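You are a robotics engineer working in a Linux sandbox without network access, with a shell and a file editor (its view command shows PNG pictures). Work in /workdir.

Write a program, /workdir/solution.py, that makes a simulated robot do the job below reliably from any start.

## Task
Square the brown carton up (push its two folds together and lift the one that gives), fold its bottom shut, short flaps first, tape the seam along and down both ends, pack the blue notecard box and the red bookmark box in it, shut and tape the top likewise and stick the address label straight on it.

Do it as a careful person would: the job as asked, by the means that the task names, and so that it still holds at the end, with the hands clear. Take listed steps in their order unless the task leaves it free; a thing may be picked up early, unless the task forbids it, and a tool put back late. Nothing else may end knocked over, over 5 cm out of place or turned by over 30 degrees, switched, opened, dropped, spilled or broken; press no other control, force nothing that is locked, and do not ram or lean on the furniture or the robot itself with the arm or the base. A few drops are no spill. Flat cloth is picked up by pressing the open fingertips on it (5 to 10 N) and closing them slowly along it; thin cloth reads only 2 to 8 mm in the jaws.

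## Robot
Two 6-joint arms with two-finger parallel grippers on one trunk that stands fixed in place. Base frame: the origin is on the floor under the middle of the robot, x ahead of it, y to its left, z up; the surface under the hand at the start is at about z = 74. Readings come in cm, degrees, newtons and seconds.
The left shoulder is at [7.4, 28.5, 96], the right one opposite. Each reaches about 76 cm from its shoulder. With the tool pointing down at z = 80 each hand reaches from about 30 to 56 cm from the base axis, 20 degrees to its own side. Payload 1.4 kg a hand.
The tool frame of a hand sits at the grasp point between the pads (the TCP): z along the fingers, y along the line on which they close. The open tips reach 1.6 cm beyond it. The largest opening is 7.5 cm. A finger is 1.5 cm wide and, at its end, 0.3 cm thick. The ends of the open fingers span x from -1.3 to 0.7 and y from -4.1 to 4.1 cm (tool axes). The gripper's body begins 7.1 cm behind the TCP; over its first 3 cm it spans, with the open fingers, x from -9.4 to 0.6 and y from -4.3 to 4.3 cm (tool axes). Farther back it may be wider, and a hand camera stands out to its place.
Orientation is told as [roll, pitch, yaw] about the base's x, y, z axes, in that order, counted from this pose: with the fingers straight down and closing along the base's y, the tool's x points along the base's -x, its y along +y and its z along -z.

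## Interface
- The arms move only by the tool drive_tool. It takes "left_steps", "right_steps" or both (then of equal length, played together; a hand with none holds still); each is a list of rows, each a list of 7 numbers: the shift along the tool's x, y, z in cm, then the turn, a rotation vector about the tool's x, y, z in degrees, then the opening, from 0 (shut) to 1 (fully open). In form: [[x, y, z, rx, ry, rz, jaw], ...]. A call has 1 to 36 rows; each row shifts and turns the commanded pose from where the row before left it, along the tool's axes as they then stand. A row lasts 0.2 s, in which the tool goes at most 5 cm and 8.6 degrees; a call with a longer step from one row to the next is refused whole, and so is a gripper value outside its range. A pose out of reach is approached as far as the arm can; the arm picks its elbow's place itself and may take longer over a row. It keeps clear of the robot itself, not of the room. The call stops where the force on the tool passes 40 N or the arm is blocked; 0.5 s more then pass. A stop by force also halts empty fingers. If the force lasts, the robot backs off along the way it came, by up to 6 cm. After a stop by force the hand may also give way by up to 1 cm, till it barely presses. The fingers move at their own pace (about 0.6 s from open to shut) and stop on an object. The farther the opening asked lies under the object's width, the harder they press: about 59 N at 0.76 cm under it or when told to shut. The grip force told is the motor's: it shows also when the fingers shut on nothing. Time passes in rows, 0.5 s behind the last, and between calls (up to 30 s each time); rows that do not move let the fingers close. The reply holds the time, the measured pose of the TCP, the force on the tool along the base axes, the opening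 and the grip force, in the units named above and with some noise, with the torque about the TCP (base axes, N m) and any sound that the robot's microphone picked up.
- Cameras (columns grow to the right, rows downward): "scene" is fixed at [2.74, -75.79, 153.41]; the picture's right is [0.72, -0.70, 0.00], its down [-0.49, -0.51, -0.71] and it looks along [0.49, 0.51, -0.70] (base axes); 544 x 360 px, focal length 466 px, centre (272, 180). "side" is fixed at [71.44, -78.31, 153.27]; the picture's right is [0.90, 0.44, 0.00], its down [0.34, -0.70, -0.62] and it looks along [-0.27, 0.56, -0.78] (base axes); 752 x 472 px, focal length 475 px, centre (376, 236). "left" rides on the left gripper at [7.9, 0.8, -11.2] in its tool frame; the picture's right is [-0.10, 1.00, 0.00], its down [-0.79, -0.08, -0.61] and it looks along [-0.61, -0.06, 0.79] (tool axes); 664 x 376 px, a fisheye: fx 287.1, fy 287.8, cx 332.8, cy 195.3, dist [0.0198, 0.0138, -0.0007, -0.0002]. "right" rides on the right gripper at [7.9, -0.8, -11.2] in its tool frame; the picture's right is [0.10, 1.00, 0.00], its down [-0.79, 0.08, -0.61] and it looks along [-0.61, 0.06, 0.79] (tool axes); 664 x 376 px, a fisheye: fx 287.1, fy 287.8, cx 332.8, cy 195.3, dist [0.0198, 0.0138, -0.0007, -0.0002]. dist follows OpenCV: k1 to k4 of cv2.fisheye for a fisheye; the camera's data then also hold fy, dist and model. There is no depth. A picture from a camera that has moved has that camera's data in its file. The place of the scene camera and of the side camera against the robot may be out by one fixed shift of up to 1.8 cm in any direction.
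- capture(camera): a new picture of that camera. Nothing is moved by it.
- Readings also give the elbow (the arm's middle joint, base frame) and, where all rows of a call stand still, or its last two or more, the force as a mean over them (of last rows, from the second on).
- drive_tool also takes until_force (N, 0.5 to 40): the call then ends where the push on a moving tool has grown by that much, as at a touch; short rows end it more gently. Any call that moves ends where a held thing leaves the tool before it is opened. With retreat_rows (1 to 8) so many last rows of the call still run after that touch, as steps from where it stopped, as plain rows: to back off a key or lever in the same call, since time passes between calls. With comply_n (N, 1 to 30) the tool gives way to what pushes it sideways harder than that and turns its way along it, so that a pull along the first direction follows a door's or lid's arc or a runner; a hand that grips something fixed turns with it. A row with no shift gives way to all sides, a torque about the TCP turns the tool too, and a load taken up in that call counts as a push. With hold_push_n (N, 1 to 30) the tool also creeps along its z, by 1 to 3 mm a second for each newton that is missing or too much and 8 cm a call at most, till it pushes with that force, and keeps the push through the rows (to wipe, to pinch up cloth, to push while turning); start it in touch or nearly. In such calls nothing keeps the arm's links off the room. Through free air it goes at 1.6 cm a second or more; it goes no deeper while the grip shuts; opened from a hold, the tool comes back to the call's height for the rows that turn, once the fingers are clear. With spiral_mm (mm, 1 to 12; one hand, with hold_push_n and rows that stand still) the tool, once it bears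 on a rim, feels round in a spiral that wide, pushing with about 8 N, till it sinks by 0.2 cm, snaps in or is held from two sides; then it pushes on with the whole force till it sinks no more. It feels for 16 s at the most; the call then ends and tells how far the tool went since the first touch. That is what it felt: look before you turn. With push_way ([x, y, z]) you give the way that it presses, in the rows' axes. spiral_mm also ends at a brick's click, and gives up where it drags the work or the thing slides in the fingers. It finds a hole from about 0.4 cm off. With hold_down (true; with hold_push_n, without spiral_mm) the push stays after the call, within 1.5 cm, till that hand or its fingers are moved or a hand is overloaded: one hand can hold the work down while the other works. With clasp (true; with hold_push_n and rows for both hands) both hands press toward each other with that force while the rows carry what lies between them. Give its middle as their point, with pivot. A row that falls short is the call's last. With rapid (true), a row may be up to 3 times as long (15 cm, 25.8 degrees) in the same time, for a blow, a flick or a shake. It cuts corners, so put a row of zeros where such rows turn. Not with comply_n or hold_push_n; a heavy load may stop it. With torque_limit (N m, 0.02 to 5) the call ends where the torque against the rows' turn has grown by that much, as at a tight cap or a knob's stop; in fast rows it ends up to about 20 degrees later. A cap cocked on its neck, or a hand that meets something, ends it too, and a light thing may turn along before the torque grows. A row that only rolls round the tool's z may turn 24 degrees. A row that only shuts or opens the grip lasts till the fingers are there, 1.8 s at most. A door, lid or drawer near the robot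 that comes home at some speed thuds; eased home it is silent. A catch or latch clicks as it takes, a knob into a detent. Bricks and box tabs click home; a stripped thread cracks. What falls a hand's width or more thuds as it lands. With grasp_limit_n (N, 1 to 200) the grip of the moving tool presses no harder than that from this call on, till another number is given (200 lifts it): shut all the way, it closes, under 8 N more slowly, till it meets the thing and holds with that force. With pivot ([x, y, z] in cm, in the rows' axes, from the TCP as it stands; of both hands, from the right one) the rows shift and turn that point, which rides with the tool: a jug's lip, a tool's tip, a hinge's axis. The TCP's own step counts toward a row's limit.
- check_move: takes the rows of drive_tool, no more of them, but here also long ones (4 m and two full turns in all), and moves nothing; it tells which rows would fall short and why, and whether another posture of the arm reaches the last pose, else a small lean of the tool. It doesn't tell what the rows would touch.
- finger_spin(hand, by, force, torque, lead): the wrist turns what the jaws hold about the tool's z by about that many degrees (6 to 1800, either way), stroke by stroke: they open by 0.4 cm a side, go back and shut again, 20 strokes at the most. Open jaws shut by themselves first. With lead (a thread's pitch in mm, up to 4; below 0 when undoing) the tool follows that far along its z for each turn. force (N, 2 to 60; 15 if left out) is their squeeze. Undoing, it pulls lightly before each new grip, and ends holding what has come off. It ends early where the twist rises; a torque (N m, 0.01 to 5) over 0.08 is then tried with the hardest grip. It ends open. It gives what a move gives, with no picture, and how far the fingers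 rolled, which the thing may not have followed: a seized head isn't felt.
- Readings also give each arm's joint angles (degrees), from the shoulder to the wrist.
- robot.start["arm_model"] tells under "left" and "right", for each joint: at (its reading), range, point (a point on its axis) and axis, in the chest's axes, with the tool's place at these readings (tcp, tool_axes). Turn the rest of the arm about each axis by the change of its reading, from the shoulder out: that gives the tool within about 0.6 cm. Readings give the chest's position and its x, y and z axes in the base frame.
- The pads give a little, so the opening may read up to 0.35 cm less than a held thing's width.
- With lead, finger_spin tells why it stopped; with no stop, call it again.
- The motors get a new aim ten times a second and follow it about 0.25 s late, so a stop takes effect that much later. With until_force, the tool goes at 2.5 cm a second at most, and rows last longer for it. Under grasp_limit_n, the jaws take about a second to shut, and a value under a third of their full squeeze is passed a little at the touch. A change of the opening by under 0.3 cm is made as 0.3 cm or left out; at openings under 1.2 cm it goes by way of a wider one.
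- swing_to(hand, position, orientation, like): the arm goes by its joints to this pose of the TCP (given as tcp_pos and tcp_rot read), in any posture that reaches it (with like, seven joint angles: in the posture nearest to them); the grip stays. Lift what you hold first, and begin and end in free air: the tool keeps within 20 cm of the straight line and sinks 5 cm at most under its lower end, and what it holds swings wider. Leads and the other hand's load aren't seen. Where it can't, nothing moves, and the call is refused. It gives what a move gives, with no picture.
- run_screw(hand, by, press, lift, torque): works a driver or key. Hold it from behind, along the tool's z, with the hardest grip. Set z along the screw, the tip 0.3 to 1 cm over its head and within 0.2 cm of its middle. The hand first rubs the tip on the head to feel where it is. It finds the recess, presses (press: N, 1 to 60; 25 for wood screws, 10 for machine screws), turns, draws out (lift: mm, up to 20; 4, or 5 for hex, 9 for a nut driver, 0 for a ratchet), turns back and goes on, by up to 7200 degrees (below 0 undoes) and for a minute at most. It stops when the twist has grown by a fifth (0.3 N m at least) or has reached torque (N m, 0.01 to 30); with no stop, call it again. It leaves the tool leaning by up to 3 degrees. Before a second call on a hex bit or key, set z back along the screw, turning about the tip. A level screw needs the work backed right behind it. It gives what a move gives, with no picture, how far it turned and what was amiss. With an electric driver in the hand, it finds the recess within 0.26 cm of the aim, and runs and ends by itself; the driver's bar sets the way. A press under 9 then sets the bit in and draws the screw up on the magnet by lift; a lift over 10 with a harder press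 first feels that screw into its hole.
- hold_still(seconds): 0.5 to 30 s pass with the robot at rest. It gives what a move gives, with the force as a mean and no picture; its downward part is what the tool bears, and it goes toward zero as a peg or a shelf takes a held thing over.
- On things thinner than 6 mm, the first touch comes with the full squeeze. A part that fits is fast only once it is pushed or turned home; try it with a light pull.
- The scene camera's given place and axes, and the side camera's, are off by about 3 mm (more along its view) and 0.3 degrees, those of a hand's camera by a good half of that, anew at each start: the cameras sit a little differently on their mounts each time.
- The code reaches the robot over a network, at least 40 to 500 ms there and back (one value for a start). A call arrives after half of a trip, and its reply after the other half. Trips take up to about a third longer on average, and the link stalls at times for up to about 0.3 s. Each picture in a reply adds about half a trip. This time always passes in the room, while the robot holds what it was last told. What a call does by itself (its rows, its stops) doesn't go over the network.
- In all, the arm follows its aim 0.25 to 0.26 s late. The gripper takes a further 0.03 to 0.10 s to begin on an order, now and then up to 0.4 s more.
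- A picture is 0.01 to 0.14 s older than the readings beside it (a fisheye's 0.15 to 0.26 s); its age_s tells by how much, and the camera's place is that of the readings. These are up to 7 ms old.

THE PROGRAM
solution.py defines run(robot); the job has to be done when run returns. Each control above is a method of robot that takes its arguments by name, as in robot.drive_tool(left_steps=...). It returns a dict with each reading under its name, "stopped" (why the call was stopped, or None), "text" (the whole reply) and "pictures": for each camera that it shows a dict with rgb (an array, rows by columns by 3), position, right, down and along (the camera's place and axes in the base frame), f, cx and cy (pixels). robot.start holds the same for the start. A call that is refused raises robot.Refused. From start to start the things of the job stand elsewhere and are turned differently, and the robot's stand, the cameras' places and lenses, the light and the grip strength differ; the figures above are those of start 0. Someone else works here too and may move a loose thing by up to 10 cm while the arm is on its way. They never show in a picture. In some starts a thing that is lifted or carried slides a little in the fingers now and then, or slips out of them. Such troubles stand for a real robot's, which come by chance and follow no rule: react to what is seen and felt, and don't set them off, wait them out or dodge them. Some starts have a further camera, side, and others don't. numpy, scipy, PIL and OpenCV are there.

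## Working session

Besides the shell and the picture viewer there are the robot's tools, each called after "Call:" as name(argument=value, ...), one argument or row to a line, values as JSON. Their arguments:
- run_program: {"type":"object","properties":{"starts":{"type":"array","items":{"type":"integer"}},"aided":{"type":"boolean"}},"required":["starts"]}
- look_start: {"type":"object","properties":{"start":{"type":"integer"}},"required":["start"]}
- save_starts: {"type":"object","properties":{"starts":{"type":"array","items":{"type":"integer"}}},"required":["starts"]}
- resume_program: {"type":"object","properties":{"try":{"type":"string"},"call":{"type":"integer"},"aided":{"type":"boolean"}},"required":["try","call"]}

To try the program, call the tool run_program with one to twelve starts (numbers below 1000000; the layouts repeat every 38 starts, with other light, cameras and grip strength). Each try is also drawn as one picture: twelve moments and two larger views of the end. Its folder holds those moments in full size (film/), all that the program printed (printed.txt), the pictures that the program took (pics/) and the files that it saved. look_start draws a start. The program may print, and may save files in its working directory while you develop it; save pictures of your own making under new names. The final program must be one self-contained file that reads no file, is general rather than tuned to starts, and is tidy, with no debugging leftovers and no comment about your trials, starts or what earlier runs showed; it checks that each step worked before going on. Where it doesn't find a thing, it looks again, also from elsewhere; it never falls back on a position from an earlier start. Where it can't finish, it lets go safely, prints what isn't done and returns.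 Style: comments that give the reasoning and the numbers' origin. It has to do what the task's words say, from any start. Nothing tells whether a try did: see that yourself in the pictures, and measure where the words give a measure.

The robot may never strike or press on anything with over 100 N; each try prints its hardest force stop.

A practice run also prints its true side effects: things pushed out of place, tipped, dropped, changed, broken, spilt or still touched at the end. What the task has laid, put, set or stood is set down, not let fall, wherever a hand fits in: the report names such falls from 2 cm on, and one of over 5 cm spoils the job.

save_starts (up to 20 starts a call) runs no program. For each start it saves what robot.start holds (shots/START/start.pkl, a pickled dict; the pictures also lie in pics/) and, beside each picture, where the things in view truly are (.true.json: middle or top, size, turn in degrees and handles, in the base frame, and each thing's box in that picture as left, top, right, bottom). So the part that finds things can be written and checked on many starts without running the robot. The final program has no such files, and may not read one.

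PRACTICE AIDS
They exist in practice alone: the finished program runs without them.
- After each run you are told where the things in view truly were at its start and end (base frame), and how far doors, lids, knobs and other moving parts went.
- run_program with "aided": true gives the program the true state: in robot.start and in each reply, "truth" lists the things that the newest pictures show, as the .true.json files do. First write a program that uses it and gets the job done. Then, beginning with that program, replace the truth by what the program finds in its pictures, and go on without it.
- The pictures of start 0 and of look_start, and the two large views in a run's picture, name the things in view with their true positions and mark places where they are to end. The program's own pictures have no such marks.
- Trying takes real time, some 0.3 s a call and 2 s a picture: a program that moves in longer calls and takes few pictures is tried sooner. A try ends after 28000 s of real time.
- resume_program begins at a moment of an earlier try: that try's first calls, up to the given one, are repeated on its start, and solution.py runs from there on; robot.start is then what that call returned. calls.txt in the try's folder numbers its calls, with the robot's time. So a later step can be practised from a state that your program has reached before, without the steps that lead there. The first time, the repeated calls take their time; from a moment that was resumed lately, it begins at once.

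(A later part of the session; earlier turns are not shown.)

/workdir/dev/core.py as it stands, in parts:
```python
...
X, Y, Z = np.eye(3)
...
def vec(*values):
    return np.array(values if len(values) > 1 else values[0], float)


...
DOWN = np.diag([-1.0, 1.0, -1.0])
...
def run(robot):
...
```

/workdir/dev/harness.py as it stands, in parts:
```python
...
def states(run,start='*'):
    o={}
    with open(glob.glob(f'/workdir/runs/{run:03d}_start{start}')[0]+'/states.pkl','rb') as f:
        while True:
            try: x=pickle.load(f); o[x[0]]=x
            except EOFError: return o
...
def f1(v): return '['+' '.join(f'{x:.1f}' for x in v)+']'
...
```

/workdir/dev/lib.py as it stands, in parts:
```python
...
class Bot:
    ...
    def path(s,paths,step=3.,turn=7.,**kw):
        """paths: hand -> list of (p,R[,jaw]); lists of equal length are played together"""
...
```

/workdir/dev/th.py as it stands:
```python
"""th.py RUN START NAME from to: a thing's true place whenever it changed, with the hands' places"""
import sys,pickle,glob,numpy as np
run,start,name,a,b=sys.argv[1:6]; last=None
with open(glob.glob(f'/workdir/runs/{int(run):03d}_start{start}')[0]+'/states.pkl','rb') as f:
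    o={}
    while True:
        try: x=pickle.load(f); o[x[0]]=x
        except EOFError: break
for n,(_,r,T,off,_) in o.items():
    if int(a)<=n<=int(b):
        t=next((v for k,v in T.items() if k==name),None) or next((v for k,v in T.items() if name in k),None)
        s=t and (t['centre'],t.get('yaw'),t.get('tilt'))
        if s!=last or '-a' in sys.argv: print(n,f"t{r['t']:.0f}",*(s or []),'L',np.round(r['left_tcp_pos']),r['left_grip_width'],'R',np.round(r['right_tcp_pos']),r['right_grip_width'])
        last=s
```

Call:
run_program(
  starts=[5,8,17,33,2,6],
  aided=true,
)

```text
start 5: the program ran to its end; ended at 643 s after 318 calls; force stops 0; side effects: none; picture: runs/086_start5/film.png
truly, at the start (base frame, cm): brown carton middle [44.4, -9.5, 74.2], turned -79.0 degrees; blue notecard box middle [39.5, 9.6, 75.6], turned -91.0 degrees; brown carton inside top [40.3, -10.3, 81.6], turned -79.0 degrees; red bookmark box middle [42.5, 21.4, 75.3], turned -135.0 degrees; address label middle [55.1, 14.3, 81.5], turned -114.0 degrees; brown carton left bottom flap middle [35.8, -7.9, 74.8], turned to 0.0 degrees (shut 90.0, open 0.0); brown carton front bottom flap middle [36.1, -11.2, 74.2], turned to 0.0 degrees (shut 90.0, open 0.0); brown carton left wall middle [43.8, -6.3, 74.8], turned to 2.0 degrees (shut 90.0, open 0.0); brown carton back bottom flap middle [38.9, -25.4, 75.1], turned to 0.0 degrees (shut 90.0, open 0.0); brown carton right bottom flap middle [39.9, -28.5, 74.4], turned to -0.0 degrees (shut 90.0, open 0.0); brown carton back wall middle [47.2, -23.7, 75.1], turned to 178.0 degrees (shut 90.0, open 0.0); brown carton left top flap middle [51.7, -4.8, 74.8], turned to 0.0 degrees (shut 90.0, open 0.0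); brown carton front top flap middle [52.8, -7.9, 74.2], turned to 0.0 degrees (shut 90.0, open 0.0); brown carton right wall middle [47.8, -27.0, 74.4], turned to 2.0 degrees (shut 90.0, open 0.0); brown carton back top flap middle [55.5, -22.1, 75.1], turned to 0.0 degrees (shut 90.0, open 0.0); teal stream sample card middle [50.1, 73.2, 75.7], turned -89.0 degrees
truly, at the end (base frame, cm): brown carton middle [34.4, -13.0, 86.1], turned -48.0 degrees; blue notecard box middle [49.6, 27.9, 75.6], turned -135.0 degrees; brown carton inside top [39.9, -8.0, 90.4], turned -48.0 degrees; red bookmark box middle [42.5, 21.4, 75.3], turned -135.0 degrees; address label middle [55.1, 14.3, 81.5], turned -114.0 degrees; brown carton front bottom flap middle [37.1, -10.5, 90.9], turned to 90.3 degrees (shut 90.0, open 0.0); brown carton front top flap middle [34.4, -13.0, 77.6], turned to 0.9 degrees (shut 90.0, open 0.0); brown carton right bottom flap middle [44.9, -13.4, 90.6], turned to 90.0 degrees (shut 90.0, open 0.0); brown carton right wall middle [47.3, -16.2, 86.1], turned to 87.8 degrees (shut 90.0, open 0.0); brown carton left bottom flap middle [35.3, -3.1, 90.6], turned to 90.0 degrees (shut 90.0, open 0.0); red tape gun middle [50.0, -56.6, 76.9], turned 46.0 degrees; brown carton right top flap middle [47.2, -16.2, 78.0], turned to 0.0 degrees (shut 90.0, open 0.0)
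truly, parts that move: brown carton left bottom flap turns from 90 (shut) to 0 (open) degrees: 0 at the start, -7.5 to 146.7 on the way, 90 at the end; brown carton front bottom flap turns from 90 (shut) to 0 (open) degrees: 0 at the start, -1.4 to 90.3 on the way, 90.3 at the end; brown carton left wall turns from 90 (shut) to 0 (open) degrees: 2 at the start, 2 to 100.3 on the way, 87.8 at the end; brown carton back bottom flap turns from 90 (shut) to 0 (open) degrees: 0 at the start, -28.8 to 90.3 on the way, 90.3 at the end; brown carton right bottom flap turns from 90 (shut) to 0 (open) degrees: -0 at the start, -0 to 145 on the way, 90 at the end; brown carton back wall turns from 90 (shut) to 0 (open) degrees: 178 at the start, 79.7 to 178 on the way, 92.2 at the end; brown carton left top flap turns from 90 (shut) to 0 (open) degrees: 0 at the start, 0 to 19.4 on the way, 4.2 at the end; brown carton front top flap turns from 90 (shut) to 0 (open) degrees: 0 at the start, -0.5 to 2.1 on the way, 0.9 at the end

start 8: the program ran to its end; ended at 418 s after 207 calls; force stops 0; side effects: none; picture: runs/086_start8/film.png
truly, at the start (base frame, cm): brown carton middle [41.9, -12.1, 74.2], turned -96.0 degrees; blue notecard box middle [35.6, 11.3, 75.6], turned -56.0 degrees; brown carton inside top [37.7, -11.6, 81.6], turned -96.0 degrees; red bookmark box middle [38.7, 27.1, 75.3], turned -160.0 degrees; address label middle [57.9, 4.0, 81.5], turned -74.0 degrees; brown carton front bottom flap middle [33.5, -11.1, 74.2], turned to 0.0 degrees (shut 90.0, open 0.0); brown carton left bottom flap middle [34.2, -7.9, 74.8], turned to 0.0 degrees (shut 90.0, open 0.0); brown carton back bottom flap middle [31.8, -25.5, 75.1],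 turned to 0.0 degrees (shut 90.0, open 0.0); brown carton left wall middle [42.3, -8.8, 74.8], turned to 2.0 degrees (shut 90.0, open 0.0); brown carton back wall middle [40.3, -26.5, 75.1], turned to 178.0 degrees (shut 90.0, open 0.0); brown carton right bottom flap middle [31.9, -28.8, 74.4], turned to -0.0 degrees (shut 90.0, open 0.0); brown carton right wall middle [39.9, -29.7, 74.4], turned to 2.0 degrees (shut 90.0, open 0.0); brown carton left top flap middle [50.4, -9.7, 74.8], turned to 0.0 degrees (shut 90.0, open 0.0); brown carton front top flap middle [50.4, -13.0, 74.2], turned to 0.0 degrees (shut 90.0, open 0.0); brown carton back top flap middle [48.8, -27.4, 75.1], turned to 0.0 degrees (shut 90.0, open 0.0); brown carton right top flap middle [48.0, -30.6, 74.4], turned to -0.0 degrees (shut 90.0, open 0.0)
truly, at the end (base frame, cm): brown carton middle [31.9, -23.7, 86.1], turned -49.0 degrees; blue notecard box middle [32.6, 15.9, 75.6], turned 0.0 degrees; brown carton inside top [37.5, -18.8, 90.4], turned -49.0 degrees; red bookmark box middle [38.7, 27.1, 75.3], turned -160.0 degrees; address label middle [57.9, 4.0, 81.5], turned -74.0 degrees; brown carton front bottom flap middle [32.0, -23.7, 94.7], turned to 0.7 degrees (shut 90.0, open 0.0); brown carton front top flap middle [31.9, -23.7, 77.6], turned to 0.4 degrees (shut 90.0, open 0.0); brown carton right bottom flap middle [42.5, -24.4, 91.5], turned to 74.9 degrees (shut 90.0, open 0.0); brown carton left bottom flap middle [33.0, -13.9, 90.8], turned to 85.8 degrees (shut 90.0, open 0.0); brown carton right wall middle [44.8, -27.2, 86.1], turned to 87.3 degrees (shut 90.0, open 0.0); brown carton left wall middle [30.8, -11.0, 86.1], turned to 87.3 degrees (shut 90.0, open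 0.0); red tape gun middle [38.9, -58.3, 76.9], turned 29.0 degrees; brown carton right top flap middle [44.7, -27.2, 78.0], turned to 0.0 degrees (shut 90.0, open 0.0); brown carton left top flap middle [30.7, -11.0, 78.0], turned to -0.5 degrees (shut 90.0, open 0.0); brown carton back bottom flap middle [44.0, -14.1, 94.6], turned to -8.1 degrees (shut 90.0, open 0.0); brown carton back wall middle [43.6, -14.5, 86.1], turned to 92.7 degrees (shut 90.0, open 0.0)
truly, parts that move: brown carton front bottom flap turns from 90 (shut) to 0 (open) degrees: 0 at the start, -1.4 to 0.7 on the way, 0.7 at the end; brown carton left bottom flap turns from 90 (shut) to 0 (open) degrees: 0 at the start, -7.6 to 145.8 on the way, 85.8 at the end; brown carton back bottom flap turns from 90 (shut) to 0 (open) degrees: 0 at the start, -24.9 to 0 on the way, -8.1 at the end; brown carton left wall turns from 90 (shut) to 0 (open) degrees: 2 at the start, 2 to 100.5 on the way, 87.3 at the end; brown carton back wall turns from 90 (shut) to 0 (open) degrees: 178 at the start, 79.5 to 178 on the way, 92.7 at the end; brown carton right bottom flap turns from 90 (shut) to 0 (open) degrees: -0 at the start, -0 to 140.9 on the way, 74.9 at the end; brown carton right wall turns from 90 (shut) to 0 (open) degrees: 2 at the start, 2 to 100.5 on the way, 87.3 at the end; brown carton left top flap turns from 90 (shut) to 0 (open) degrees: 0 at the start, -0.5 to 0.7 on the way, -0.5 at the end

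start 17: the program ran to its end; ended at 543 s after 200 calls; force stops 1, the hardest at 40 N; side effects: none; picture: runs/086_start17/film.png
truly, at the start (base frame, cm): brown carton middle [38.0, -10.3, 74.2], turned -67.0 degrees; blue notecard box middle [39.5, 10.7, 75.6], turned 97.0 degrees; brown carton inside top [34.1, -11.9, 81.6], turned -67.0 degrees; red bookmark box middle [45.7, 23.7, 75.3], turned -98.0 degrees; address label middle [54.7, 11.3, 81.5], turned -117.0 degrees; brown carton left bottom flap middle [29.2, -10.5, 74.8], turned to 0.0 degrees (shut 90.0, open 0.0); brown carton front bottom flap middle [30.1, -13.6, 74.2], turned to 0.0 degrees (shut 90.0, open 0.0); brown carton left wall middle [36.7, -7.3, 74.8], turned to 2.0 degrees (shut 90.0, open 0.0); brown carton back bottom flap middle [35.8, -26.9, 75.1], turned to 0.0 degrees (shut 90.0, open 0.0); brown carton left top flap middle [44.1, -4.1, 74.8], turned to 0.0 degrees (shut 90.0, open 0.0); brown carton front top flap middle [45.8, -6.9, 74.2], turned to 0.0 degrees (shut 90.0, open 0.0); brown carton back wall middle [43.6, -23.6, 75.1], turned to 178.0 degrees (shut 90.0, open 0.0); brown carton back top flap middle [51.5, -20.2, 75.1], turned to 0.0 degrees (shut 90.0, open 0.0); brown carton right top flap middle [52.4, -23.4, 74.4], turned to -0.0 degrees (shut 90.0, open 0.0); label feeder middle [57.8, 9.7, 77.7], turned -117.0 degrees; red tape gun middle [44.5, -47.6, 76.9], turned 10.0 degrees
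truly, at the end (base frame, cm): brown carton middle [33.1, -11.6, 86.1], turned -46.0 degrees; blue notecard box middle [35.4, 15.6, 75.6], turned 90.0 degrees; brown carton inside top [38.5, -6.5, 90.4], turned -46.0 degrees; red bookmark box middle [45.7, 23.7, 75.3], turned -98.0 degrees; address label middle [54.7, 11.3, 81.5], turned -117.0 degrees; brown carton front bottom flap middle [33.1, -11.6, 94.7], turned to 0.2 degrees (shut 90.0, open 0.0); red tape gun middle [38.4, -57.9, 76.9], turned 30.0 degrees; brown carton front top flap middle [33.2, -11.6, 77.6], turned to 1.1 degrees (shut 90.0, open 0.0); brown carton right bottom flap middle [47.3, -16.4, 94.3], turned to 0.1 degrees (shut 90.0, open 0.0); brown carton right wall middle [47.3, -16.4, 86.1], turned to 69.2 degrees (shut 90.0, open 0.0); brown carton left bottom flap middle [32.6, -0.9, 94.3], turned to 0.6 degrees (shut 90.0, open 0.0); brown carton right top flap middle [47.3, -16.4, 78.0], turned to 0.0 degrees (shut 90.0, open 0.0); brown carton left wall middle [32.6, -0.9, 86.1], turned to 69.2 degrees (shut 90.0, open 0.0)
truly, parts that move: brown carton left bottom flap turns from 90 (shut) to 0 (open) degrees: 0 at the start, 0 to 1 on the way, 0.6 at the end; brown carton front bottom flap turns from 90 (shut) to 0 (open) degrees: 0 at the start, -0.1 to 0.2 on the way, 0.2 at the end; brown carton left wall turns from 90 (shut) to 0 (open) degrees: 2 at the start, 2 to 101.7 on the way, 69.2 at the end; brown carton back bottom flap turns from 90 (shut) to 0 (open) degrees: 0 at the start, -24.6 to 0 on the way, -7.4 at the end; brown carton left top flap turns from 90 (shut) to 0 (open) degrees: 0 at the start, 0 to 0 on the way, 0 at the end; brown carton front top flap turns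 from 90 (shut) to 0 (open) degrees: 0 at the start, 0 to 3.9 on the way, 1.1 at the end; brown carton back wall turns from 90 (shut) to 0 (open) degrees: 178 at the start, 78.3 to 178 on the way, 110.8 at the end; brown carton back top flap turns from 90 (shut) to 0 (open) degrees: 0 at the start, 0 to 0.4 on the way, 0.4 at the end

start 33: the program ran to its end; ended at 421 s after 191 calls; force stops 0; side effects: none; picture: runs/086_start33/film.png
truly, at the start (base frame, cm): brown carton middle [46.6, -14.8, 74.2], turned -90.0 degrees; blue notecard box middle [41.0, 21.1, 75.6], turned 99.0 degrees; brown carton inside top [42.4, -14.8, 81.6], turned -90.0 degrees; red bookmark box middle [41.6, 9.8, 75.3], turned 139.0 degrees; address label middle [56.7, 9.0, 81.5], turned -90.0 degrees; brown carton left bottom flap middle [38.5, -11.5, 74.8], turned to 0.0 degrees (shut 90.0, open 0.0); brown carton front bottom flap middle [38.1, -14.8, 74.2], turned to 0.0 degrees (shut 90.0, open 0.0); brown carton left wall middle [46.6, -11.5, 74.8], turned to 2.0 degrees (shut 90.0, open 0.0); brown carton back bottom flap middle [38.1, -29.2, 75.1], turned to 0.0 degrees (shut 90.0, open 0.0); brown carton back wall middle [46.6, -29.2, 75.1], turned to 178.0 degrees (shut 90.0, open 0.0); brown carton left top flap middle [54.7, -11.5, 74.8], turned to 0.0 degrees (shut 90.0, open 0.0); brown carton front top flap middle [55.1, -14.8, 74.2], turned to 0.0 degrees (shut 90.0, open 0.0); brown carton right wall middle [46.6, -32.5, 74.4], turned to 2.0 degrees (shut 90.0, open 0.0); brown carton back top flap middle [55.1, -29.2, 75.1], turned to 0.0 degrees (shut 90.0, open 0.0); label feeder middle [60.2, 9.0, 77.7], turned -90.0 degrees
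truly, at the end (base frame, cm): brown carton middle [40.9, -5.2, 92.2], turned -31.0 degrees; blue notecard box middle [41.0, 21.1, 75.6], turned 99.0 degrees; brown carton inside top [44.3, 0.4, 86.8], turned -31.0 degrees; red bookmark box middle [52.9, 24.7, 75.3], turned -135.0 degrees; address label middle [56.7, 9.0, 81.5], turned -90.0 degrees; brown carton front top flap middle [37.0, -11.9, 88.6], turned to 7.2 degrees (shut 90.0, open 0.0); red tape gun middle [43.7, -57.8, 76.9], turned 30.0 degrees; brown carton left top flap middle [29.9, -4.3, 82.3], turned to -1.2 degrees (shut 90.0, open 0.0); brown carton left bottom flap middle [39.0, 7.2, 88.2], turned to 30.7 degrees (shut 90.0, open 0.0); brown carton left wall middle [33.8, 2.1, 85.3], turned to 83.6 degrees (shut 90.0, open 0.0); brown carton right top flap middle [48.2, -15.3, 82.3], turned to 1.2 degrees (shut 90.0, open 0.0)
truly, parts that move: brown carton left bottom flap turns from 90 (shut) to 0 (open) degrees: 0 at the start, -7.8 to 75 on the way, 30.7 at the end; brown carton front bottom flap turns from 90 (shut) to 0 (open) degrees: 0 at the start, -3.5 to 3 on the way, -0.8 at the end; brown carton left wall turns from 90 (shut) to 0 (open) degrees: 2 at the start, 2 to 103.5 on the way, 83.6 at the end; brown carton back bottom flap turns from 90 (shut) to 0 (open) degrees: 0 at the start, -26 to 3.3 on the way, -2.4 at the end; brown carton back wall turns from 90 (shut) to 0 (open) degrees: 178 at the start, 76.5 to 178 on the way, 96.4 at the end; brown carton left top flap turns from 90 (shut) to 0 (open) degrees: 0 at the start, -1.4 to 1.4 on the way, -1.2 at the end; brown carton front top flap turns from 90 (shut) to 0 (open) degrees: 0 at the start, -0.2 to 19 on the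 way, 7.2 at the end; brown carton right wall turns from 90 (shut) to 0 (open) degrees: 2 at the start, 2 to 103.5 on the way, 83.6 at the end

start 2: the program ran to its end; ended at 694 s after 335 calls; force stops 0; side effects: none; picture: runs/086_start2/film.png
truly, at the start (base frame, cm): brown carton middle [41.3, -8.2, 74.2], turned -99.0 degrees; blue notecard box middle [36.7, 18.8, 75.6], turned -68.0 degrees; brown carton inside top [37.1, -7.6, 81.6], turned -99.0 degrees; red bookmark box middle [45.1, 33.5, 75.3], turned -93.0 degrees; address label middle [57.6, 18.1, 81.5], turned -97.0 degrees; brown carton front bottom flap middle [32.9, -6.9, 74.2], turned to 0.0 degrees (shut 90.0, open 0.0); brown carton left bottom flap middle [33.8, -3.8, 74.8], turned to 0.0 degrees (shut 90.0, open 0.0); brown carton back bottom flap middle [30.7, -21.3, 75.1], turned to 0.0 degrees (shut 90.0, open 0.0); brown carton left wall middle [41.8, -5.0, 74.8], turned to 2.0 degrees (shut 90.0, open 0.0); brown carton back wall middle [39.1, -22.6, 75.1], turned to 178.0 degrees (shut 90.0, open 0.0); brown carton right bottom flap middle [30.6, -24.6, 74.4], turned to -0.0 degrees (shut 90.0, open 0.0); brown carton right wall middle [38.6, -25.8, 74.4], turned to 2.0 degrees (shut 90.0, open 0.0); brown carton left top flap middle [49.8, -6.2, 74.8], turned to 0.0 degrees (shut 90.0, open 0.0); brown carton front top flap middle [49.7, -9.5, 74.2], turned to 0.0 degrees (shut 90.0, open 0.0); brown carton back top flap middle [47.5, -23.8, 75.1], turned to 0.0 degrees (shut 90.0, open 0.0); label feeder middle [61.1, 17.6, 77.7], turned -97.0 degrees
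truly, at the end (base frame, cm): brown carton middle [30.2, -17.7, 86.1], turned -49.0 degrees; blue notecard box middle [36.7, 18.8, 75.6], turned -68.0 degrees; brown carton inside top [35.8, -12.8, 90.4], turned -49.0 degrees; red bookmark box middle [45.1, 33.5, 75.3], turned -93.0 degrees; address label middle [57.6, 18.1, 81.5], turned -97.0 degrees; brown carton front bottom flap middle [33.0, -15.3, 90.9], turned to 90.3 degrees (shut 90.0, open 0.0); brown carton front top flap middle [30.3, -17.6, 77.6], turned to 0.8 degrees (shut 90.0, open 0.0); brown carton right bottom flap middle [40.6, -18.2, 90.6], turned to 90.0 degrees (shut 90.0, open 0.0); brown carton right wall middle [43.0, -21.0, 86.1], turned to 88.4 degrees (shut 90.0, open 0.0); brown carton left bottom flap middle [31.3, -7.7, 90.6], turned to 90.0 degrees (shut 90.0, open 0.0); brown carton right top flap middle [43.0, -21.0, 78.0], turned to 0.0 degrees (shut 90.0, open 0.0); brown carton back bottom flap middle [38.9, -10.6, 90.9], turned to 90.3 degrees (shut 90.0, open 0.0); brown carton left wall middle [29.0, -4.9, 86.1], turned to 88.4 degrees (shut 90.0, open 0.0); brown carton left top flap middle [28.9, -4.9, 78.0], turned to -0.0 degrees (shut 90.0, open 0.0); brown carton back wall middle [41.7, -8.2, 86.1], turned to 91.6 degrees (shut 90.0, open 0.0)
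truly, parts that move: brown carton front bottom flap turns from 90 (shut) to 0 (open) degrees: 0 at the start, -1.4 to 90.3 on the way, 90.3 at the end; brown carton left bottom flap turns from 90 (shut) to 0 (open) degrees: 0 at the start, -16.1 to 146.5 on the way, 90 at the end; brown carton back bottom flap turns from 90 (shut) to 0 (open) degrees: 0 at the start, -24.3 to 90.3 on the way, 90.3 at the end; brown carton left wall turns from 90 (shut) to 0 (open) degrees: 2 at the start, 2 to 100.3 on the way, 88.4 at the end; brown carton back wall turns from 90 (shut) to 0 (open) degrees: 178 at the start, 79.7 to 178 on the way, 91.6 at the end; brown carton right bottom flap turns from 90 (shut) to 0 (open) degrees: -0 at the start, -0 to 145.6 on the way, 90 at the end; brown carton right wall turns from 90 (shut) to 0 (open) degrees: 2 at the start, 2 to 100.3 on the way, 88.4 at the end; brown carton left top flap turns from 90 (shut) to 0 (open) degrees: 0 at the start, 0 to 0 on the way, -0 at the end

start 6: the program ran to its end; ended at 470 s after 240 calls; force stops 0; side effects: none; picture: runs/086_start6/film.png
truly, at the start (base frame, cm): brown carton middle [48.1, -11.2, 74.2], turned -89.0 degrees; blue notecard box middle [36.7, 5.5, 75.6], turned 6.0 degrees; brown carton inside top [43.9, -11.3, 81.6], turned -89.0 degrees; red bookmark box middle [50.5, 25.3, 75.3], turned -172.0 degrees; address label middle [62.1, 9.9, 81.5], turned -101.0 degrees; brown carton left bottom flap middle [39.9, -8.2, 74.8], turned to 0.0 degrees (shut 90.0, open 0.0); brown carton front bottom flap middle [39.6, -11.4, 74.2], turned to 0.0 degrees (shut 90.0, open 0.0); brown carton back bottom flap middle [39.9, -25.9, 75.1], turned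 to 0.0 degrees (shut 90.0, open 0.0); brown carton left wall middle [48.0, -7.9, 74.8], turned to 2.0 degrees (shut 90.0, open 0.0); brown carton right bottom flap middle [40.4, -29.2, 74.4], turned to -0.0 degrees (shut 90.0, open 0.0); brown carton back wall middle [48.4, -25.7, 75.1], turned to 178.0 degrees (shut 90.0, open 0.0); brown carton right wall middle [48.5, -29.0, 74.4], turned to 2.0 degrees (shut 90.0, open 0.0); brown carton left top flap middle [56.1, -7.7, 74.8], turned to 0.0 degrees (shut 90.0, open 0.0); label feeder middle [65.5, 9.2, 77.7], turned -101.0 degrees; brown carton front top flap middle [56.6, -11.0, 74.2], turned to 0.0 degrees (shut 90.0, open 0.0); brown carton back top flap middle [56.9, -25.5, 75.1], turned to 0.0 degrees (shut 90.0, open 0.0)
truly, at the end (base frame, cm): brown carton middle [34.8, -14.7, 86.1], turned -48.0 degrees; blue notecard box middle [37.5, 15.8, 75.6], turned 90.0 degrees; brown carton inside top [40.3, -9.7, 90.4], turned -48.0 degrees; red bookmark box middle [50.5, 25.3, 75.3], turned -172.0 degrees; address label middle [62.1, 9.9, 81.5], turned -101.0 degrees; brown carton front bottom flap middle [36.8, -12.9, 93.4], turned to 48.2 degrees (shut 90.0, open 0.0); brown carton front top flap middle [34.8, -14.7, 77.6], turned to 0.9 degrees (shut 90.0, open 0.0); brown carton right bottom flap middle [45.2, -15.0, 90.7], turned to 88.3 degrees (shut 90.0, open 0.0); brown carton right wall middle [47.7, -17.8, 86.1], turned to 88.0 degrees (shut 90.0, open 0.0); brown carton left bottom flap middle [35.7, -4.8, 90.7], turned to 88.3 degrees (shut 90.0, open 0.0); brown carton left wall middle [33.3, -2.0, 86.1], turned to 88.0 degrees (shut 90.0, open 0.0); brown carton right top flap middle [47.6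, -17.7, 78.0], turned to 1.5 degrees (shut 90.0, open 0.0); brown carton back bottom flap middle [44.1, -6.9, 93.4], turned to 47.8 degrees (shut 90.0, open 0.0)
truly, parts that move: brown carton left bottom flap turns from 90 (shut) to 0 (open) degrees: 0 at the start, -7.6 to 145.2 on the way, 88.3 at the end; brown carton front bottom flap turns from 90 (shut) to 0 (open) degrees: 0 at the start, -1.4 to 90.3 on the way, 48.2 at the end; brown carton back bottom flap turns from 90 (shut) to 0 (open) degrees: 0 at the start, -25.6 to 90 on the way, 47.8 at the end; brown carton left wall turns from 90 (shut) to 0 (open) degrees: 2 at the start, 2 to 101.4 on the way, 88 at the end; brown carton right bottom flap turns from 90 (shut) to 0 (open) degrees: -0 at the start, -0 to 142.3 on the way, 88.3 at the end; brown carton back wall turns from 90 (shut) to 0 (open) degrees: 178 at the start, 78.6 to 178 on the way, 92 at the end; brown carton right wall turns from 90 (shut) to 0 (open) degrees: 2 at the start, 2 to 101.4 on the way, 88 at the end; brown carton left top flap turns from 90 (shut) to 0 (open) degrees: 0 at the start, 0 to 0 on the way, 0 at the end
```

```bash
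cd /workdir; cat > lg <<'E'
#!/bin/bash
# lg [run[:start]...]: logs, without the sounds
[ -z "$1" ] && set -- $(ls /workdir/runs | tail -1 | cut -d_ -f1)
for r in "$@"; do s=${r#*:}; [ "$s" = "$r" ] && s='*'; for d in /workdir/runs/$(printf %03d $((10#${r%:*})))_start$s; do echo "--- $(basename $d)"
sed -E 's/dz-?0.00 //; s/ th90//; s/np.float64//g; s/ [BT]:-?0,-?0,-?0,-?0//g; s/ B:90,90,90,90//; s/-0\.0([] ,])/0\1/g; s/0\.0([] ])/0\1/g; s/ gun true-believed/ g/; s/([0-9])\.([] ])/\1\2/g; s/ cpu=[0-9]+//; s/^== ([0-9]+) [a-z_]+: call ([0-9]+) t=.*/=\1@\2/; s/  +/ /g' $d/log.txt | cut -c1-200 | awk '/HEARD (rip|snap)/{next} /^=[0-9]/{h=h" "$0;next} {if(h)print h;h="";print} END{if(h)print h}'; done; done
E
./lg 86
```

```text
--- 086_start17
offset [-0.4 -0.1 0]
 =0@56 =1@74 =2@92
 #112 STOP stopped in row 5 (right hand): the force on the tool passed its limit at 40 N (the readings are from after the stop); the commanded pose is now the measured one
 #139 seen [35.7 -16.4 81.2] hd71 c78 [0 0 0 0] m0.99 | [35.6 -16.5 81.5] hd71 sh78
 =3@139
 #156 seen [39.5 -8.6 86.2] hd133 c110 [0 0 0 0] m0.99 | [39.5 -8.8 86.1] hd132 sh70 B:0,0,0,-7 T:0,0,1,0
 =4@156
Trying again: the left hand cannot reach [32 -2 97]
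Trying again: the left hand cannot reach [32 -2 97]
Trying again: the left hand cannot reach [32 -2 97]
Not done 5 folding the bottom's short flaps: the left hand cannot reach [32 -2 97] #194
--- 086_start2
offset [0.6 -0.1 0]
 =0@56 =1@74 =2@74
 #110 seen [40 -9.9 81.2] hd73 c77 [0 0 0 0] m1.00 | [39.9 -9.9 81.5] hd72 sh78
 =3@110
 #127 seen [40.7 -16.4 86.2] hd132 c109 [0 0 0 0] m0.99 | [40.7 -16.5 86.1] hd132 sh70 B:0,-0,0,-9 T:0,-0,1,0
 =4@127
 #148 seen [40.6 -16.7 86.2] hd132 c94 [93 85 1 -8] m0.98 | [40.7 -16.8 86.1] hd131 sh87 B:87,79,1,-9 T:-0,0,0,1
 =5@148
 #176 seen [39.4 -16.6 86.2] hd131 c92 [87 85 45 46] m0.96 | [39.4 -16.6 86.1] hd131 sh88 B:88,88,47,46 T:-0,0,1,0
 =6@176
 #245 seen [39.4 -16.3 86.2] hd130 c92 [90 90 90 90] m1.00 | [39.4 -16.5 86.1] hd131 sh88 T:-0,0,0,2
tape True [0 0 1]
 #306 STOP stopped in row 34 (right hand): the held thing left the tool; the commanded pose is now the measured one
Trying again: stopped in row 34 (right hand): the held thing left the tool; the commanded pose is now the measured one
Trying again: the right hand cannot reach [ 60 -49 87]
Trying again: the right hand cannot reach [ 60 -49 87]
Not done 7 taping the bottom: the right hand cannot reach [ 60 -49 87] #329
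--- 086_start33
offset [0.4 0 0]
 =0@56 =1@74 =2@92
 #128 seen [39.1 -11.1 81.2] hd78 c78 [0 0 0 0] m0.99 | [39.0 -11.0 81.5] hd78 sh78 T:1,-0,0,-1
 =3@128
 #145 seen [41.7 -12.1 86.2] hd134 c108 [0 0 0 0] m0.99 | [41.6 -12.2 86.1] hd134 sh71 B:0,-0,0,-9 T:1,0,2,-1
 =4@145
Trying again: the short flaps have not gone in
 #164 SHORT left hand out of reach, approached as far as the arm can row 26 (row 26: the arm would meet the other arm; short by 2.7 cm and 2.0 degrees)
 #165 SHORT left hand out of reach, approached as far as the arm can row 1 (row 1: the arm would meet the other arm; short by 4.3 cm and 5.0 degrees)
 #166 SHORT left hand out of reach, approached as far as the arm can row 1 (row 1: the arm would meet the other arm; short by 4.4 cm and 5.0 degrees)
Trying again: the left hand finds no free way to [ 40 -11 93]
 #168 SHORT left hand out of reach, approached as far as the arm can row 1 (row 1: the arm would meet the other arm; short by 1.1 cm and 0 degrees)
 #170 SHORT right hand out of reach, approached as far as the arm can row 5 (row 5: the arm would meet the other arm; short by 0.3 cm and 0 degrees)
 #171 SHORT left hand out of reach, approached as far as the arm can row 22 (row 22: the arm would meet the robot's body; short by 1.3 cm and 1.0 degrees)
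 #175 SHORT left hand out of reach, approached as far as the arm can row 25 (row 25: the arm would meet the other arm; short by 0.5 cm and 0 degrees)
 #176 SHORT left hand out of reach, approached as far as the arm can row 1 (row 1: the arm would meet the other arm; short by 4.5 cm and 6.0 degrees)
 #177 SHORT left hand out of reach, approached as far as the arm can row 1 (row 1: the arm would meet the other arm; short by 4.4 cm and 6.0 degrees)
Trying again: the left hand finds no free way to [ 40 -11 93]
 #179 SHORT left hand out of reach, approached as far as the arm can row 2 (row 2: the arm would meet the other arm; short by 1.3 cm and 0 degrees)
 #181 SHORT right hand out of reach, approached as far as the arm can row 4 (row 4: the arm would meet the other arm; short by 1.0 cm and 0 degrees)
 #182 SHORT left hand out of reach, approached as far as the arm can row 1 (row 1: the arm would meet the other arm; short by 3.2 cm and 3.0 degrees)
 #183 SHORT left hand out of reach, approached as far as the arm can row 1 (row 1: the arm would meet the other arm; short by 3.3 cm and 3.0 degrees)
 #184 SHORT left hand out of reach, approached as far as the arm can row 1 (row 1: the arm would meet the other arm; short by 3.2 cm and 3.0 degrees)
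Not done 5 folding the bottom's short flaps: the left hand finds no free way to [15 40 96] #184
 #188 SHORT right hand out of reach, approached as far as the arm can row 5 (row 5: the arm would meet the other arm; short by 1.3 cm and 0 degrees)
 #189 SHORT left hand out of reach, approached as far as the arm can row 25 (row 25: the arm would meet the robot's body; short by 1.7 cm and 2.0 degrees)
--- 086_start5
offset [0 -0.1 0]
 =0@56 =1@74 =2@92
 #128 seen [38.3 -13.2 81.2] hd80 c77 [0 0 0 0] m0.99 | [38.2 -13.0 81.5] hd80 sh77 T:4,-0,0,-1
 =3@128
 #145 seen [41.1 -8.4 86.2] hd133 c109 [0 0 0 0] m0.98 | [41.0 -8.5 86.1] hd133 sh71 B:0,-0,0,-8 T:4,0,1,-1
 =4@145
 #166 seen [40.9 -8.7 86.2] hd133 c93 [83 80 0 -9] m0.98 | [40.9 -8.5 86.1] hd132 sh87 B:86,79,1,-8 T:4,0,0,1
 =5@166
 #196 seen [40.1 -8.5 86.2] hd132 c93 [88 87 47 45] m0.94 | [40.1 -8.4 86.1] hd131 sh88 B:88,88,48,47 T:4,0,1,1
 =6@196
 #265 seen [40.1 -8.4 86.2] hd132 c93 [90 90 90 90] m0.99 | [40.1 -8.4 86.1] hd132 sh88 T:4,0,1,2
tape True [0 0 1]
 #289 STOP stopped in row 7 (right hand): the held thing left the tool; the commanded pose is now the measured one
Trying again: stopped in row 7 (right hand): the held thing left the tool; the commanded pose is now the measured one
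Trying again: the right hand cannot reach [ 51 -59 87]
Trying again: the right hand cannot reach [ 51 -59 87]
Not done 7 taping the bottom: the right hand cannot reach [ 51 -59 87] #312
--- 086_start6
offset [-0.4 -0.2 0]
 =0@56 =1@74 =2@92
 #128 seen [41.1 -10 81.2] hd83 c77 [0 0 0 0] m0.83! | [41.0 -9.9 81.5] hd82 sh78
 =3@128
 #145 seen [40.9 -10.5 86.2] hd132 c109 [0 0 0 0] m0.98 | [40.8 -10.5 86.1] hd132 sh70 B:0,-0,0,-8 T:0,-0,1,0
 =4@145
 #166 seen [41.1 -11.2 86.2] hd133 c91 [ 86 73 -1 -12] m0.97 | [41.1 -11.1 86.1] hd133 sh89 B:79,76,1,-10 T:0,-0,1,1
 =5@166
 #196 seen [40.7 -10.7 86.2] hd133 c93 [86 87 47 48] m0.91 | [40.6 -10.6 86.1] hd133 sh88 B:88,88,48,48 T:0,-0,1,2
 =6@196
 #211 STOP stopped in row 19 (right hand): the held thing left the tool; the commanded pose is now the measured one
Trying again: stopped in row 19 (right hand): the held thing left the tool; the commanded pose is now the measured one
Trying again: the right hand cannot reach [ 58 -13 87]
Trying again: the right hand cannot reach [ 58 -13 87]
Not done 7 taping the bottom: the right hand cannot reach [ 58 -13 87] #234
--- 086_start8
offset [-0.1 0 0]
 =0@56
 #69 STOP stopped in row 6 (right hand): the held thing left the tool; the commanded pose is now the measured one
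Trying again: stopped in row 6 (right hand): the held thing left the tool; the commanded pose is now the measured one
 =1@93 =2@111
 #146 seen [39.3 -10.6 81.3] hd85 c79 [0 0 0 0] m0.99 | [39.2 -10.6 81.5] hd86 sh78 T:1,-0,0,-1
 =3@146
 #163 seen [40.2 -12.4 86.2] hd133 c109 [0 0 0 0] m0.99 | [40.2 -12.4 86.1] hd133 sh71 B:0,-0,0,-8 T:-0,0,1,-1
 =4@163
 #184 seen [40.4 -13.1 86.2] hd133 c94 [ 83 53 -2 -10] m0.98 | [40.4 -12.9 86.1] hd133 sh87 B:86,75,1,-10 T:-0,0,0,1
Trying again: a short flap has sprung back
 #192 SHORT left hand out of reach, approached as far as the arm can row 26 (row 26: the arm would meet the other arm; short by 2.7 cm and 2.0 degrees)
 #193 SHORT left hand out of reach, approached as far as the arm can row 1 (row 1: the arm would meet the other arm; short by 3.2 cm and 2.0 degrees)
 #194 SHORT left hand out of reach, approached as far as the arm can row 1 (row 1: the arm would meet the other arm; short by 3.5 cm and 2.0 degrees)
Trying again: the left hand finds no free way to [ 38 -12 93]
 #196 SHORT left hand out of reach, approached as far as the arm can row 5 (row 5: the arm would meet the other arm; short by 1.2 cm and 0 degrees)
 #198 SHORT right hand out of reach, approached as far as the arm can row 6 (row 6: the arm would meet the other arm; short by 0.9 cm and 0 degrees)
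 #199 SHORT left hand out of reach, approached as far as the arm can row 1 (row 1: the arm would meet the other arm; short by 3.3 cm and 2.0 degrees)
 #200 SHORT left hand out of reach, approached as far as the arm can row 1 (row 1: the arm would meet the other arm; short by 3.4 cm and 2.0 degrees)
 #201 SHORT left hand out of reach, approached as far as the arm can row 1 (row 1: the arm would meet the other arm; short by 3.5 cm and 2.0 degrees)
Not done 5 folding the bottom's short flaps: the left hand finds no free way to [15 40 96] #201
```

```bash
cd /workdir && python3 dev/th.py 86 8 'tape gun' 64 76 -a; echo; python3 dev/th.py 86 6 'tape gun' 205 216 -a; echo;  python3 dev/th.py 86 5 'tape gun' 283 293 -a;  echo; python3 dev/th.py 86 2 'tape gun' 296 310 -a; sed -n 68,70p runs/086_start8/calls.txt | cut -c1-300; ls runs/086_start8
```

```text
64 t138 [44.5, -47.6, 76.9] 10.0 0 L [15. 40. 96.] 0.0 R [ 39. -50.  77.] 5.29
65 t138 [44.5, -47.6, 76.9] 10.0 0 L [15. 40. 96.] 0.0 R [ 39. -50.  77.] 5.29
66 t138 [44.5, -47.6, 76.9] 10.0 0 L [15. 40. 96.] 0.0 R [ 39. -50.  77.] 5.29
67 t138 [44.5, -47.6, 76.9] 10.0 0 L [15. 40. 96.] 0.0 R [ 39. -50.  77.] 5.29
68 t139 [44.5, -47.6, 76.9] 10.0 0 L [15. 40. 96.] 0.0 R [ 39. -50.  77.] 2.18
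69 t141 [44.0, -47.9, 76.9] 12.0 0 L [15. 40. 96.] 0.0 R [ 41. -51.  82.] 0.0
70 t142 [44.0, -47.9, 76.9] 12.0 0 L [15. 40. 96.] 0.0 R [ 41. -51.  82.] 0.0
71 t143 [44.0, -47.9, 76.9] 12.0 0 L [ 15.  41. 101.] 0.0 R [ 41. -51.  82.] 0.0
72 t144 [44.0, -47.9, 76.9] 12.0 0 L [ 15.  41. 101.] 0.0 R [ 41. -51.  82.] 0.0
73 t146 [44.0, -47.9, 76.9] 12.0 0 L [ 15.  41. 101.] 0.0 R [ 39. -51.  89.] 0.0
74 t147 [44.0, -47.9, 76.9] 12.0 0 L [15. 41. 96.] 0.0 R [ 39. -51.  89.] 0.0
75 t150 [44.0, -47.9, 76.9] 12.0 0 L [15. 41. 96.] 0.0 R [ 15. -41.  96.] 0.0
76 t153 [44.0, -47.9, 76.9] 12.0 0 L [15. 41. 96.] 0.0 R [ 39. -50.  87.] 5.25

205 t409 [43.7, -57.5, 76.9] 30.0 0 L [ 31.  -2. 107.] 2.26 R [ 39. -63.  77.] 5.29
206 t409 [43.7, -57.5, 76.9] 30.0 0 L [ 31.  -2. 107.] 2.26 R [ 39. -63.  77.] 5.29
207 t409 [43.7, -57.5, 76.9] 30.0 0 L [ 31.  -2. 107.] 2.26 R [ 39. -63.  77.] 5.29
208 t409 [43.7, -57.5, 76.9] 30.0 0 L [ 31.  -2. 107.] 2.26 R [ 39. -63.  77.] 5.29
209 t411 [43.7, -57.4, 76.9] 30.0 0 L [ 31.  -2. 107.] 2.26 R [ 39. -63.  77.] 2.18
210 t413 [43.6, -57.4, 80.4] 29.0 1 L [ 31.  -2. 107.] 2.26 R [ 39. -63.  81.] 2.18
211 t418 [58.9, -15.1, 76.9] -131.0 0 L [ 31.  -2. 107.] 2.26 R [ 60. -39.  99.] 0.0
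212 t419 [58.9, -15.1, 76.9] -131.0 0 L [ 31.  -2. 107.] 3.76 R [ 60. -39.  99.] 0.0
213 t421 [58.9, -15.1, 76.9] -131.0 0 L [ 29.  -0. 115.] 3.76 R [ 60. -39.  99.] 0.0
214 t422 [58.9, -15.1, 76.9] -131.0 0 L [ 29.  -0. 115.] 3.76 R [ 60. -39.  99.] 0.0
215 t423 [58.9, -15.1, 76.9] -131.0 0 L [ 29.  -0. 115.] 3.76 R [ 56. -42. 104.] 0.0
216 t430 [58.9, -15.1, 76.9] -131.0 0 L [15. 41. 96.] 3.76 R [ 56. -42. 104.] 0.0

283 t584 [43.4, -58.5, 76.9] 29.0 0 L [36.  3. 99.] 0.0 R [ 39. -63.  77.] 5.29
284 t584 [43.4, -58.5, 76.9] 29.0 0 L [36.  3. 99.] 0.0 R [ 39. -63.  77.] 5.29
285 t584 [43.4, -58.5, 76.9] 29.0 0 L [36.  3. 99.] 0.0 R [ 39. -63.  77.] 5.29
286 t584 [43.4, -58.5, 76.9] 29.0 0 L [36.  3. 99.] 0.0 R [ 39. -63.  77.] 5.29
287 t586 [43.4, -58.5, 76.9] 29.0 0 L [36.  3. 99.] 0.0 R [ 39. -63.  77.] 2.19
288 t588 [43.2, -58.5, 80.6] 28.0 0 L [36.  3. 99.] 0.0 R [ 39. -63.  81.] 2.19
289 t590 [50.0, -56.6, 76.9] 46.0 0 L [36.  3. 99.] 0.0 R [ 51. -55.  88.] 0.0
290 t591 [50.0, -56.6, 76.9] 46.0 0 L [36.  3. 99.] 0.0 R [ 51. -55.  88.] 0.0
291 t593 [50.0, -56.6, 76.9] 46.0 0 L [ 36.   6. 106.] 0.0 R [ 51. -55.  88.] 0.0
292 t594 [50.0, -56.6, 76.9] 46.0 0 L [ 36.   6. 106.] 0.0 R [ 51. -55.  88.] 0.0
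293 t596 [50.0, -56.6, 76.9] 46.0 0 L [ 36.   6. 106.] 0.0 R [ 48. -56.  95.] 0.0

296 t622 [24.1, 2.5, 101.8] -46.0 92 L [ 42. -11.  91.] 0.0 R [ 22.   6. 105.] 2.19
297 t623 [24.1, 2.1, 101.3] -46.0 91 L [ 42. -11.  91.] 0.0 R [ 22.   6. 104.] 2.19
298 t624 [24.2, 2.0, 99.8] -46.0 91 L [ 42. -11.  91.] 0.0 R [ 22.   6. 103.] 2.19
299 t625 [24.2, 2.0, 98.3] -46.0 91 L [ 42. -11.  91.] 0.0 R [ 22.   6. 101.] 2.19
300 t627 [25.4, 0.8, 99.2] -46.0 92 L [ 42. -11.  91.] 0.0 R [ 23.   4. 103.] 2.19
301 t628 [26.6, -0.4, 100.6] -43.0 93 L [ 42. -11.  91.] 0.0 R [ 25.   2. 105.] 2.19
302 t629 [27.3, -1.2, 101.2] -42.0 94 L [ 42. -11.  91.] 0.0 R [ 26.   1. 106.] 2.19
303 t631 [25.5, 0.9, 101.9] -43.0 93 L [ 42. -11.  91.] 0.0 R [ 24.   3. 107.] 2.19
304 t634 [25.5, 0.9, 101.9] -43.0 93 L [ 42. -11.  96.] 0.0 R [ 24.   3. 107.] 2.19
305 t639 [25.5, 0.9, 102.0] -43.0 93 L [15. 40. 96.] 0.0 R [ 24.   3. 107.] 2.19
306 t647 [58.0, -48.1, 76.9] 98.0 0 L [15. 40. 96.] 0.0 R [ 48. -50.  91.] 0.0
307 t648 [58.0, -48.1, 76.9] 98.0 0 L [15. 40. 96.] 0.0 R [ 48. -50.  91.] 0.0
308 t649 [58.0, -48.1, 76.9] 98.0 0 L [ 15.  40. 101.] 0.0 R [ 48. -50.  91.] 0.0
309 t650 [58.0, -48.1, 76.9] 98.0 0 L [ 15.  40. 101.] 0.0 R [ 48. -50.  91.] 0.0
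310 t652 [58.0, -48.1, 76.9] 98.0 0 L [ 15.  40. 101.] 0.0 R [ 46. -48.  98.] 0.0
68 139.3 s drive_tool
69 141.1 s drive_tool
70 141.9 s drive_tool
calls.txt
film
film.png
log.txt
pics
printed.txt
solution.py
states.pkl
views
```

```bash
cd /workdir && cat > dev/slips.py <<'E'
"""slips.py RUN...: changes of a held thing's true pose in the tool frame"""
import sys,glob; sys.path.insert(0,'/workdir/dev')
import core; G=dict(vars(core)); exec(open('/workdir/dev/harness.py').read(),G); globals().update({k:v for k,v in G.items() if k[:2]!='__'})
for run in map(int,sys.argv[1:]):
  for d in sorted(glob.glob(f'/workdir/runs/{run:03d}_start*')):
    start=d.split('start')[-1]; X=states(run,start); out=[]
    for hand,name,width in(('right','red tape gun',2.2),('left','blue notecard box',5.3),('left','red bookmark box',4.5)):
      last=None
      for n,(_,r,T,off,stt) in X.items():
        t=T.get(name); p=vec(r[hand+'_tcp_pos'])
        if not t: continue
        R=Rotation.from_euler('xyz',r[hand+'_tcp_rot'],degrees=True).as_matrix()@DOWN
        held=abs(r[hand+'_grip_width']-width)<0.35 and r[hand+'_gripper_force']>5 and (last or np.linalg.norm(vec(t['centre'])-p)<9)
        if held:
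            rel=(vec(t['centre'])-p)@R
            if not last: t0=r['t']; out.append(f'\n  {name[:8]} #{n}')
            elif np.linalg.norm(rel-last[0])>0.9 and t['centre']!=last[1]: out.append(f"[#{n} +{r['t']-t0:.0f}s {f1(rel-last[0])}]")
            last=(rel,t['centre'])
        elif last: out.append(f"{r['t']-t0:.0f}s"+(' LOST' if r[hand+'_grip_width']<0.5 else '')); last=None
    print(run,start,*out)
E
python3 dev/slips.py 86 72 82 80 71 69 68
```

```text
86 17 
  red tape #68 10s 
  blue not #86 10s
86 2 
  red tape #68 8s 
  red tape #189 [#191 +8s [0.5 -0.6 -0.7]] 94s 
  red tape #267 [#269 +8s [0.6 -0.6 -0.4]] 85s LOST
86 33 
  red tape #68 9s 
  red book #86 11s
86 5 
  red tape #68 10s 
  red tape #209 92s 
  red tape #287 4s LOST 
  blue not #86 9s
86 6 
  red tape #68 9s 
  red tape #209 7s LOST 
  blue not #86 [#88 +7s [-0.8 0.4 -0.4]] 10s
86 8 
  red tape #68 2s LOST 
  red tape #87 9s 
  blue not #105 8s
72 17 
  red tape #64 10s 
  blue not #78 10s
72 33 
  red tape #64 9s
72 5 
  red tape #64 9s 
  red tape #196 95s 
  blue not #78 9s
72 8 
  red tape #64 9s 
  red tape #206 86s 
  blue not #78 8s
82 8 
  red tape #415 [#452 +79s [-0.4 -0.2 1.3]] 87s
80 8 
  blue not #325 18s 
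  red book #340 11s
71 18
69 18 
  red tape #217
68 18 
  red tape #217 13s LOST
```

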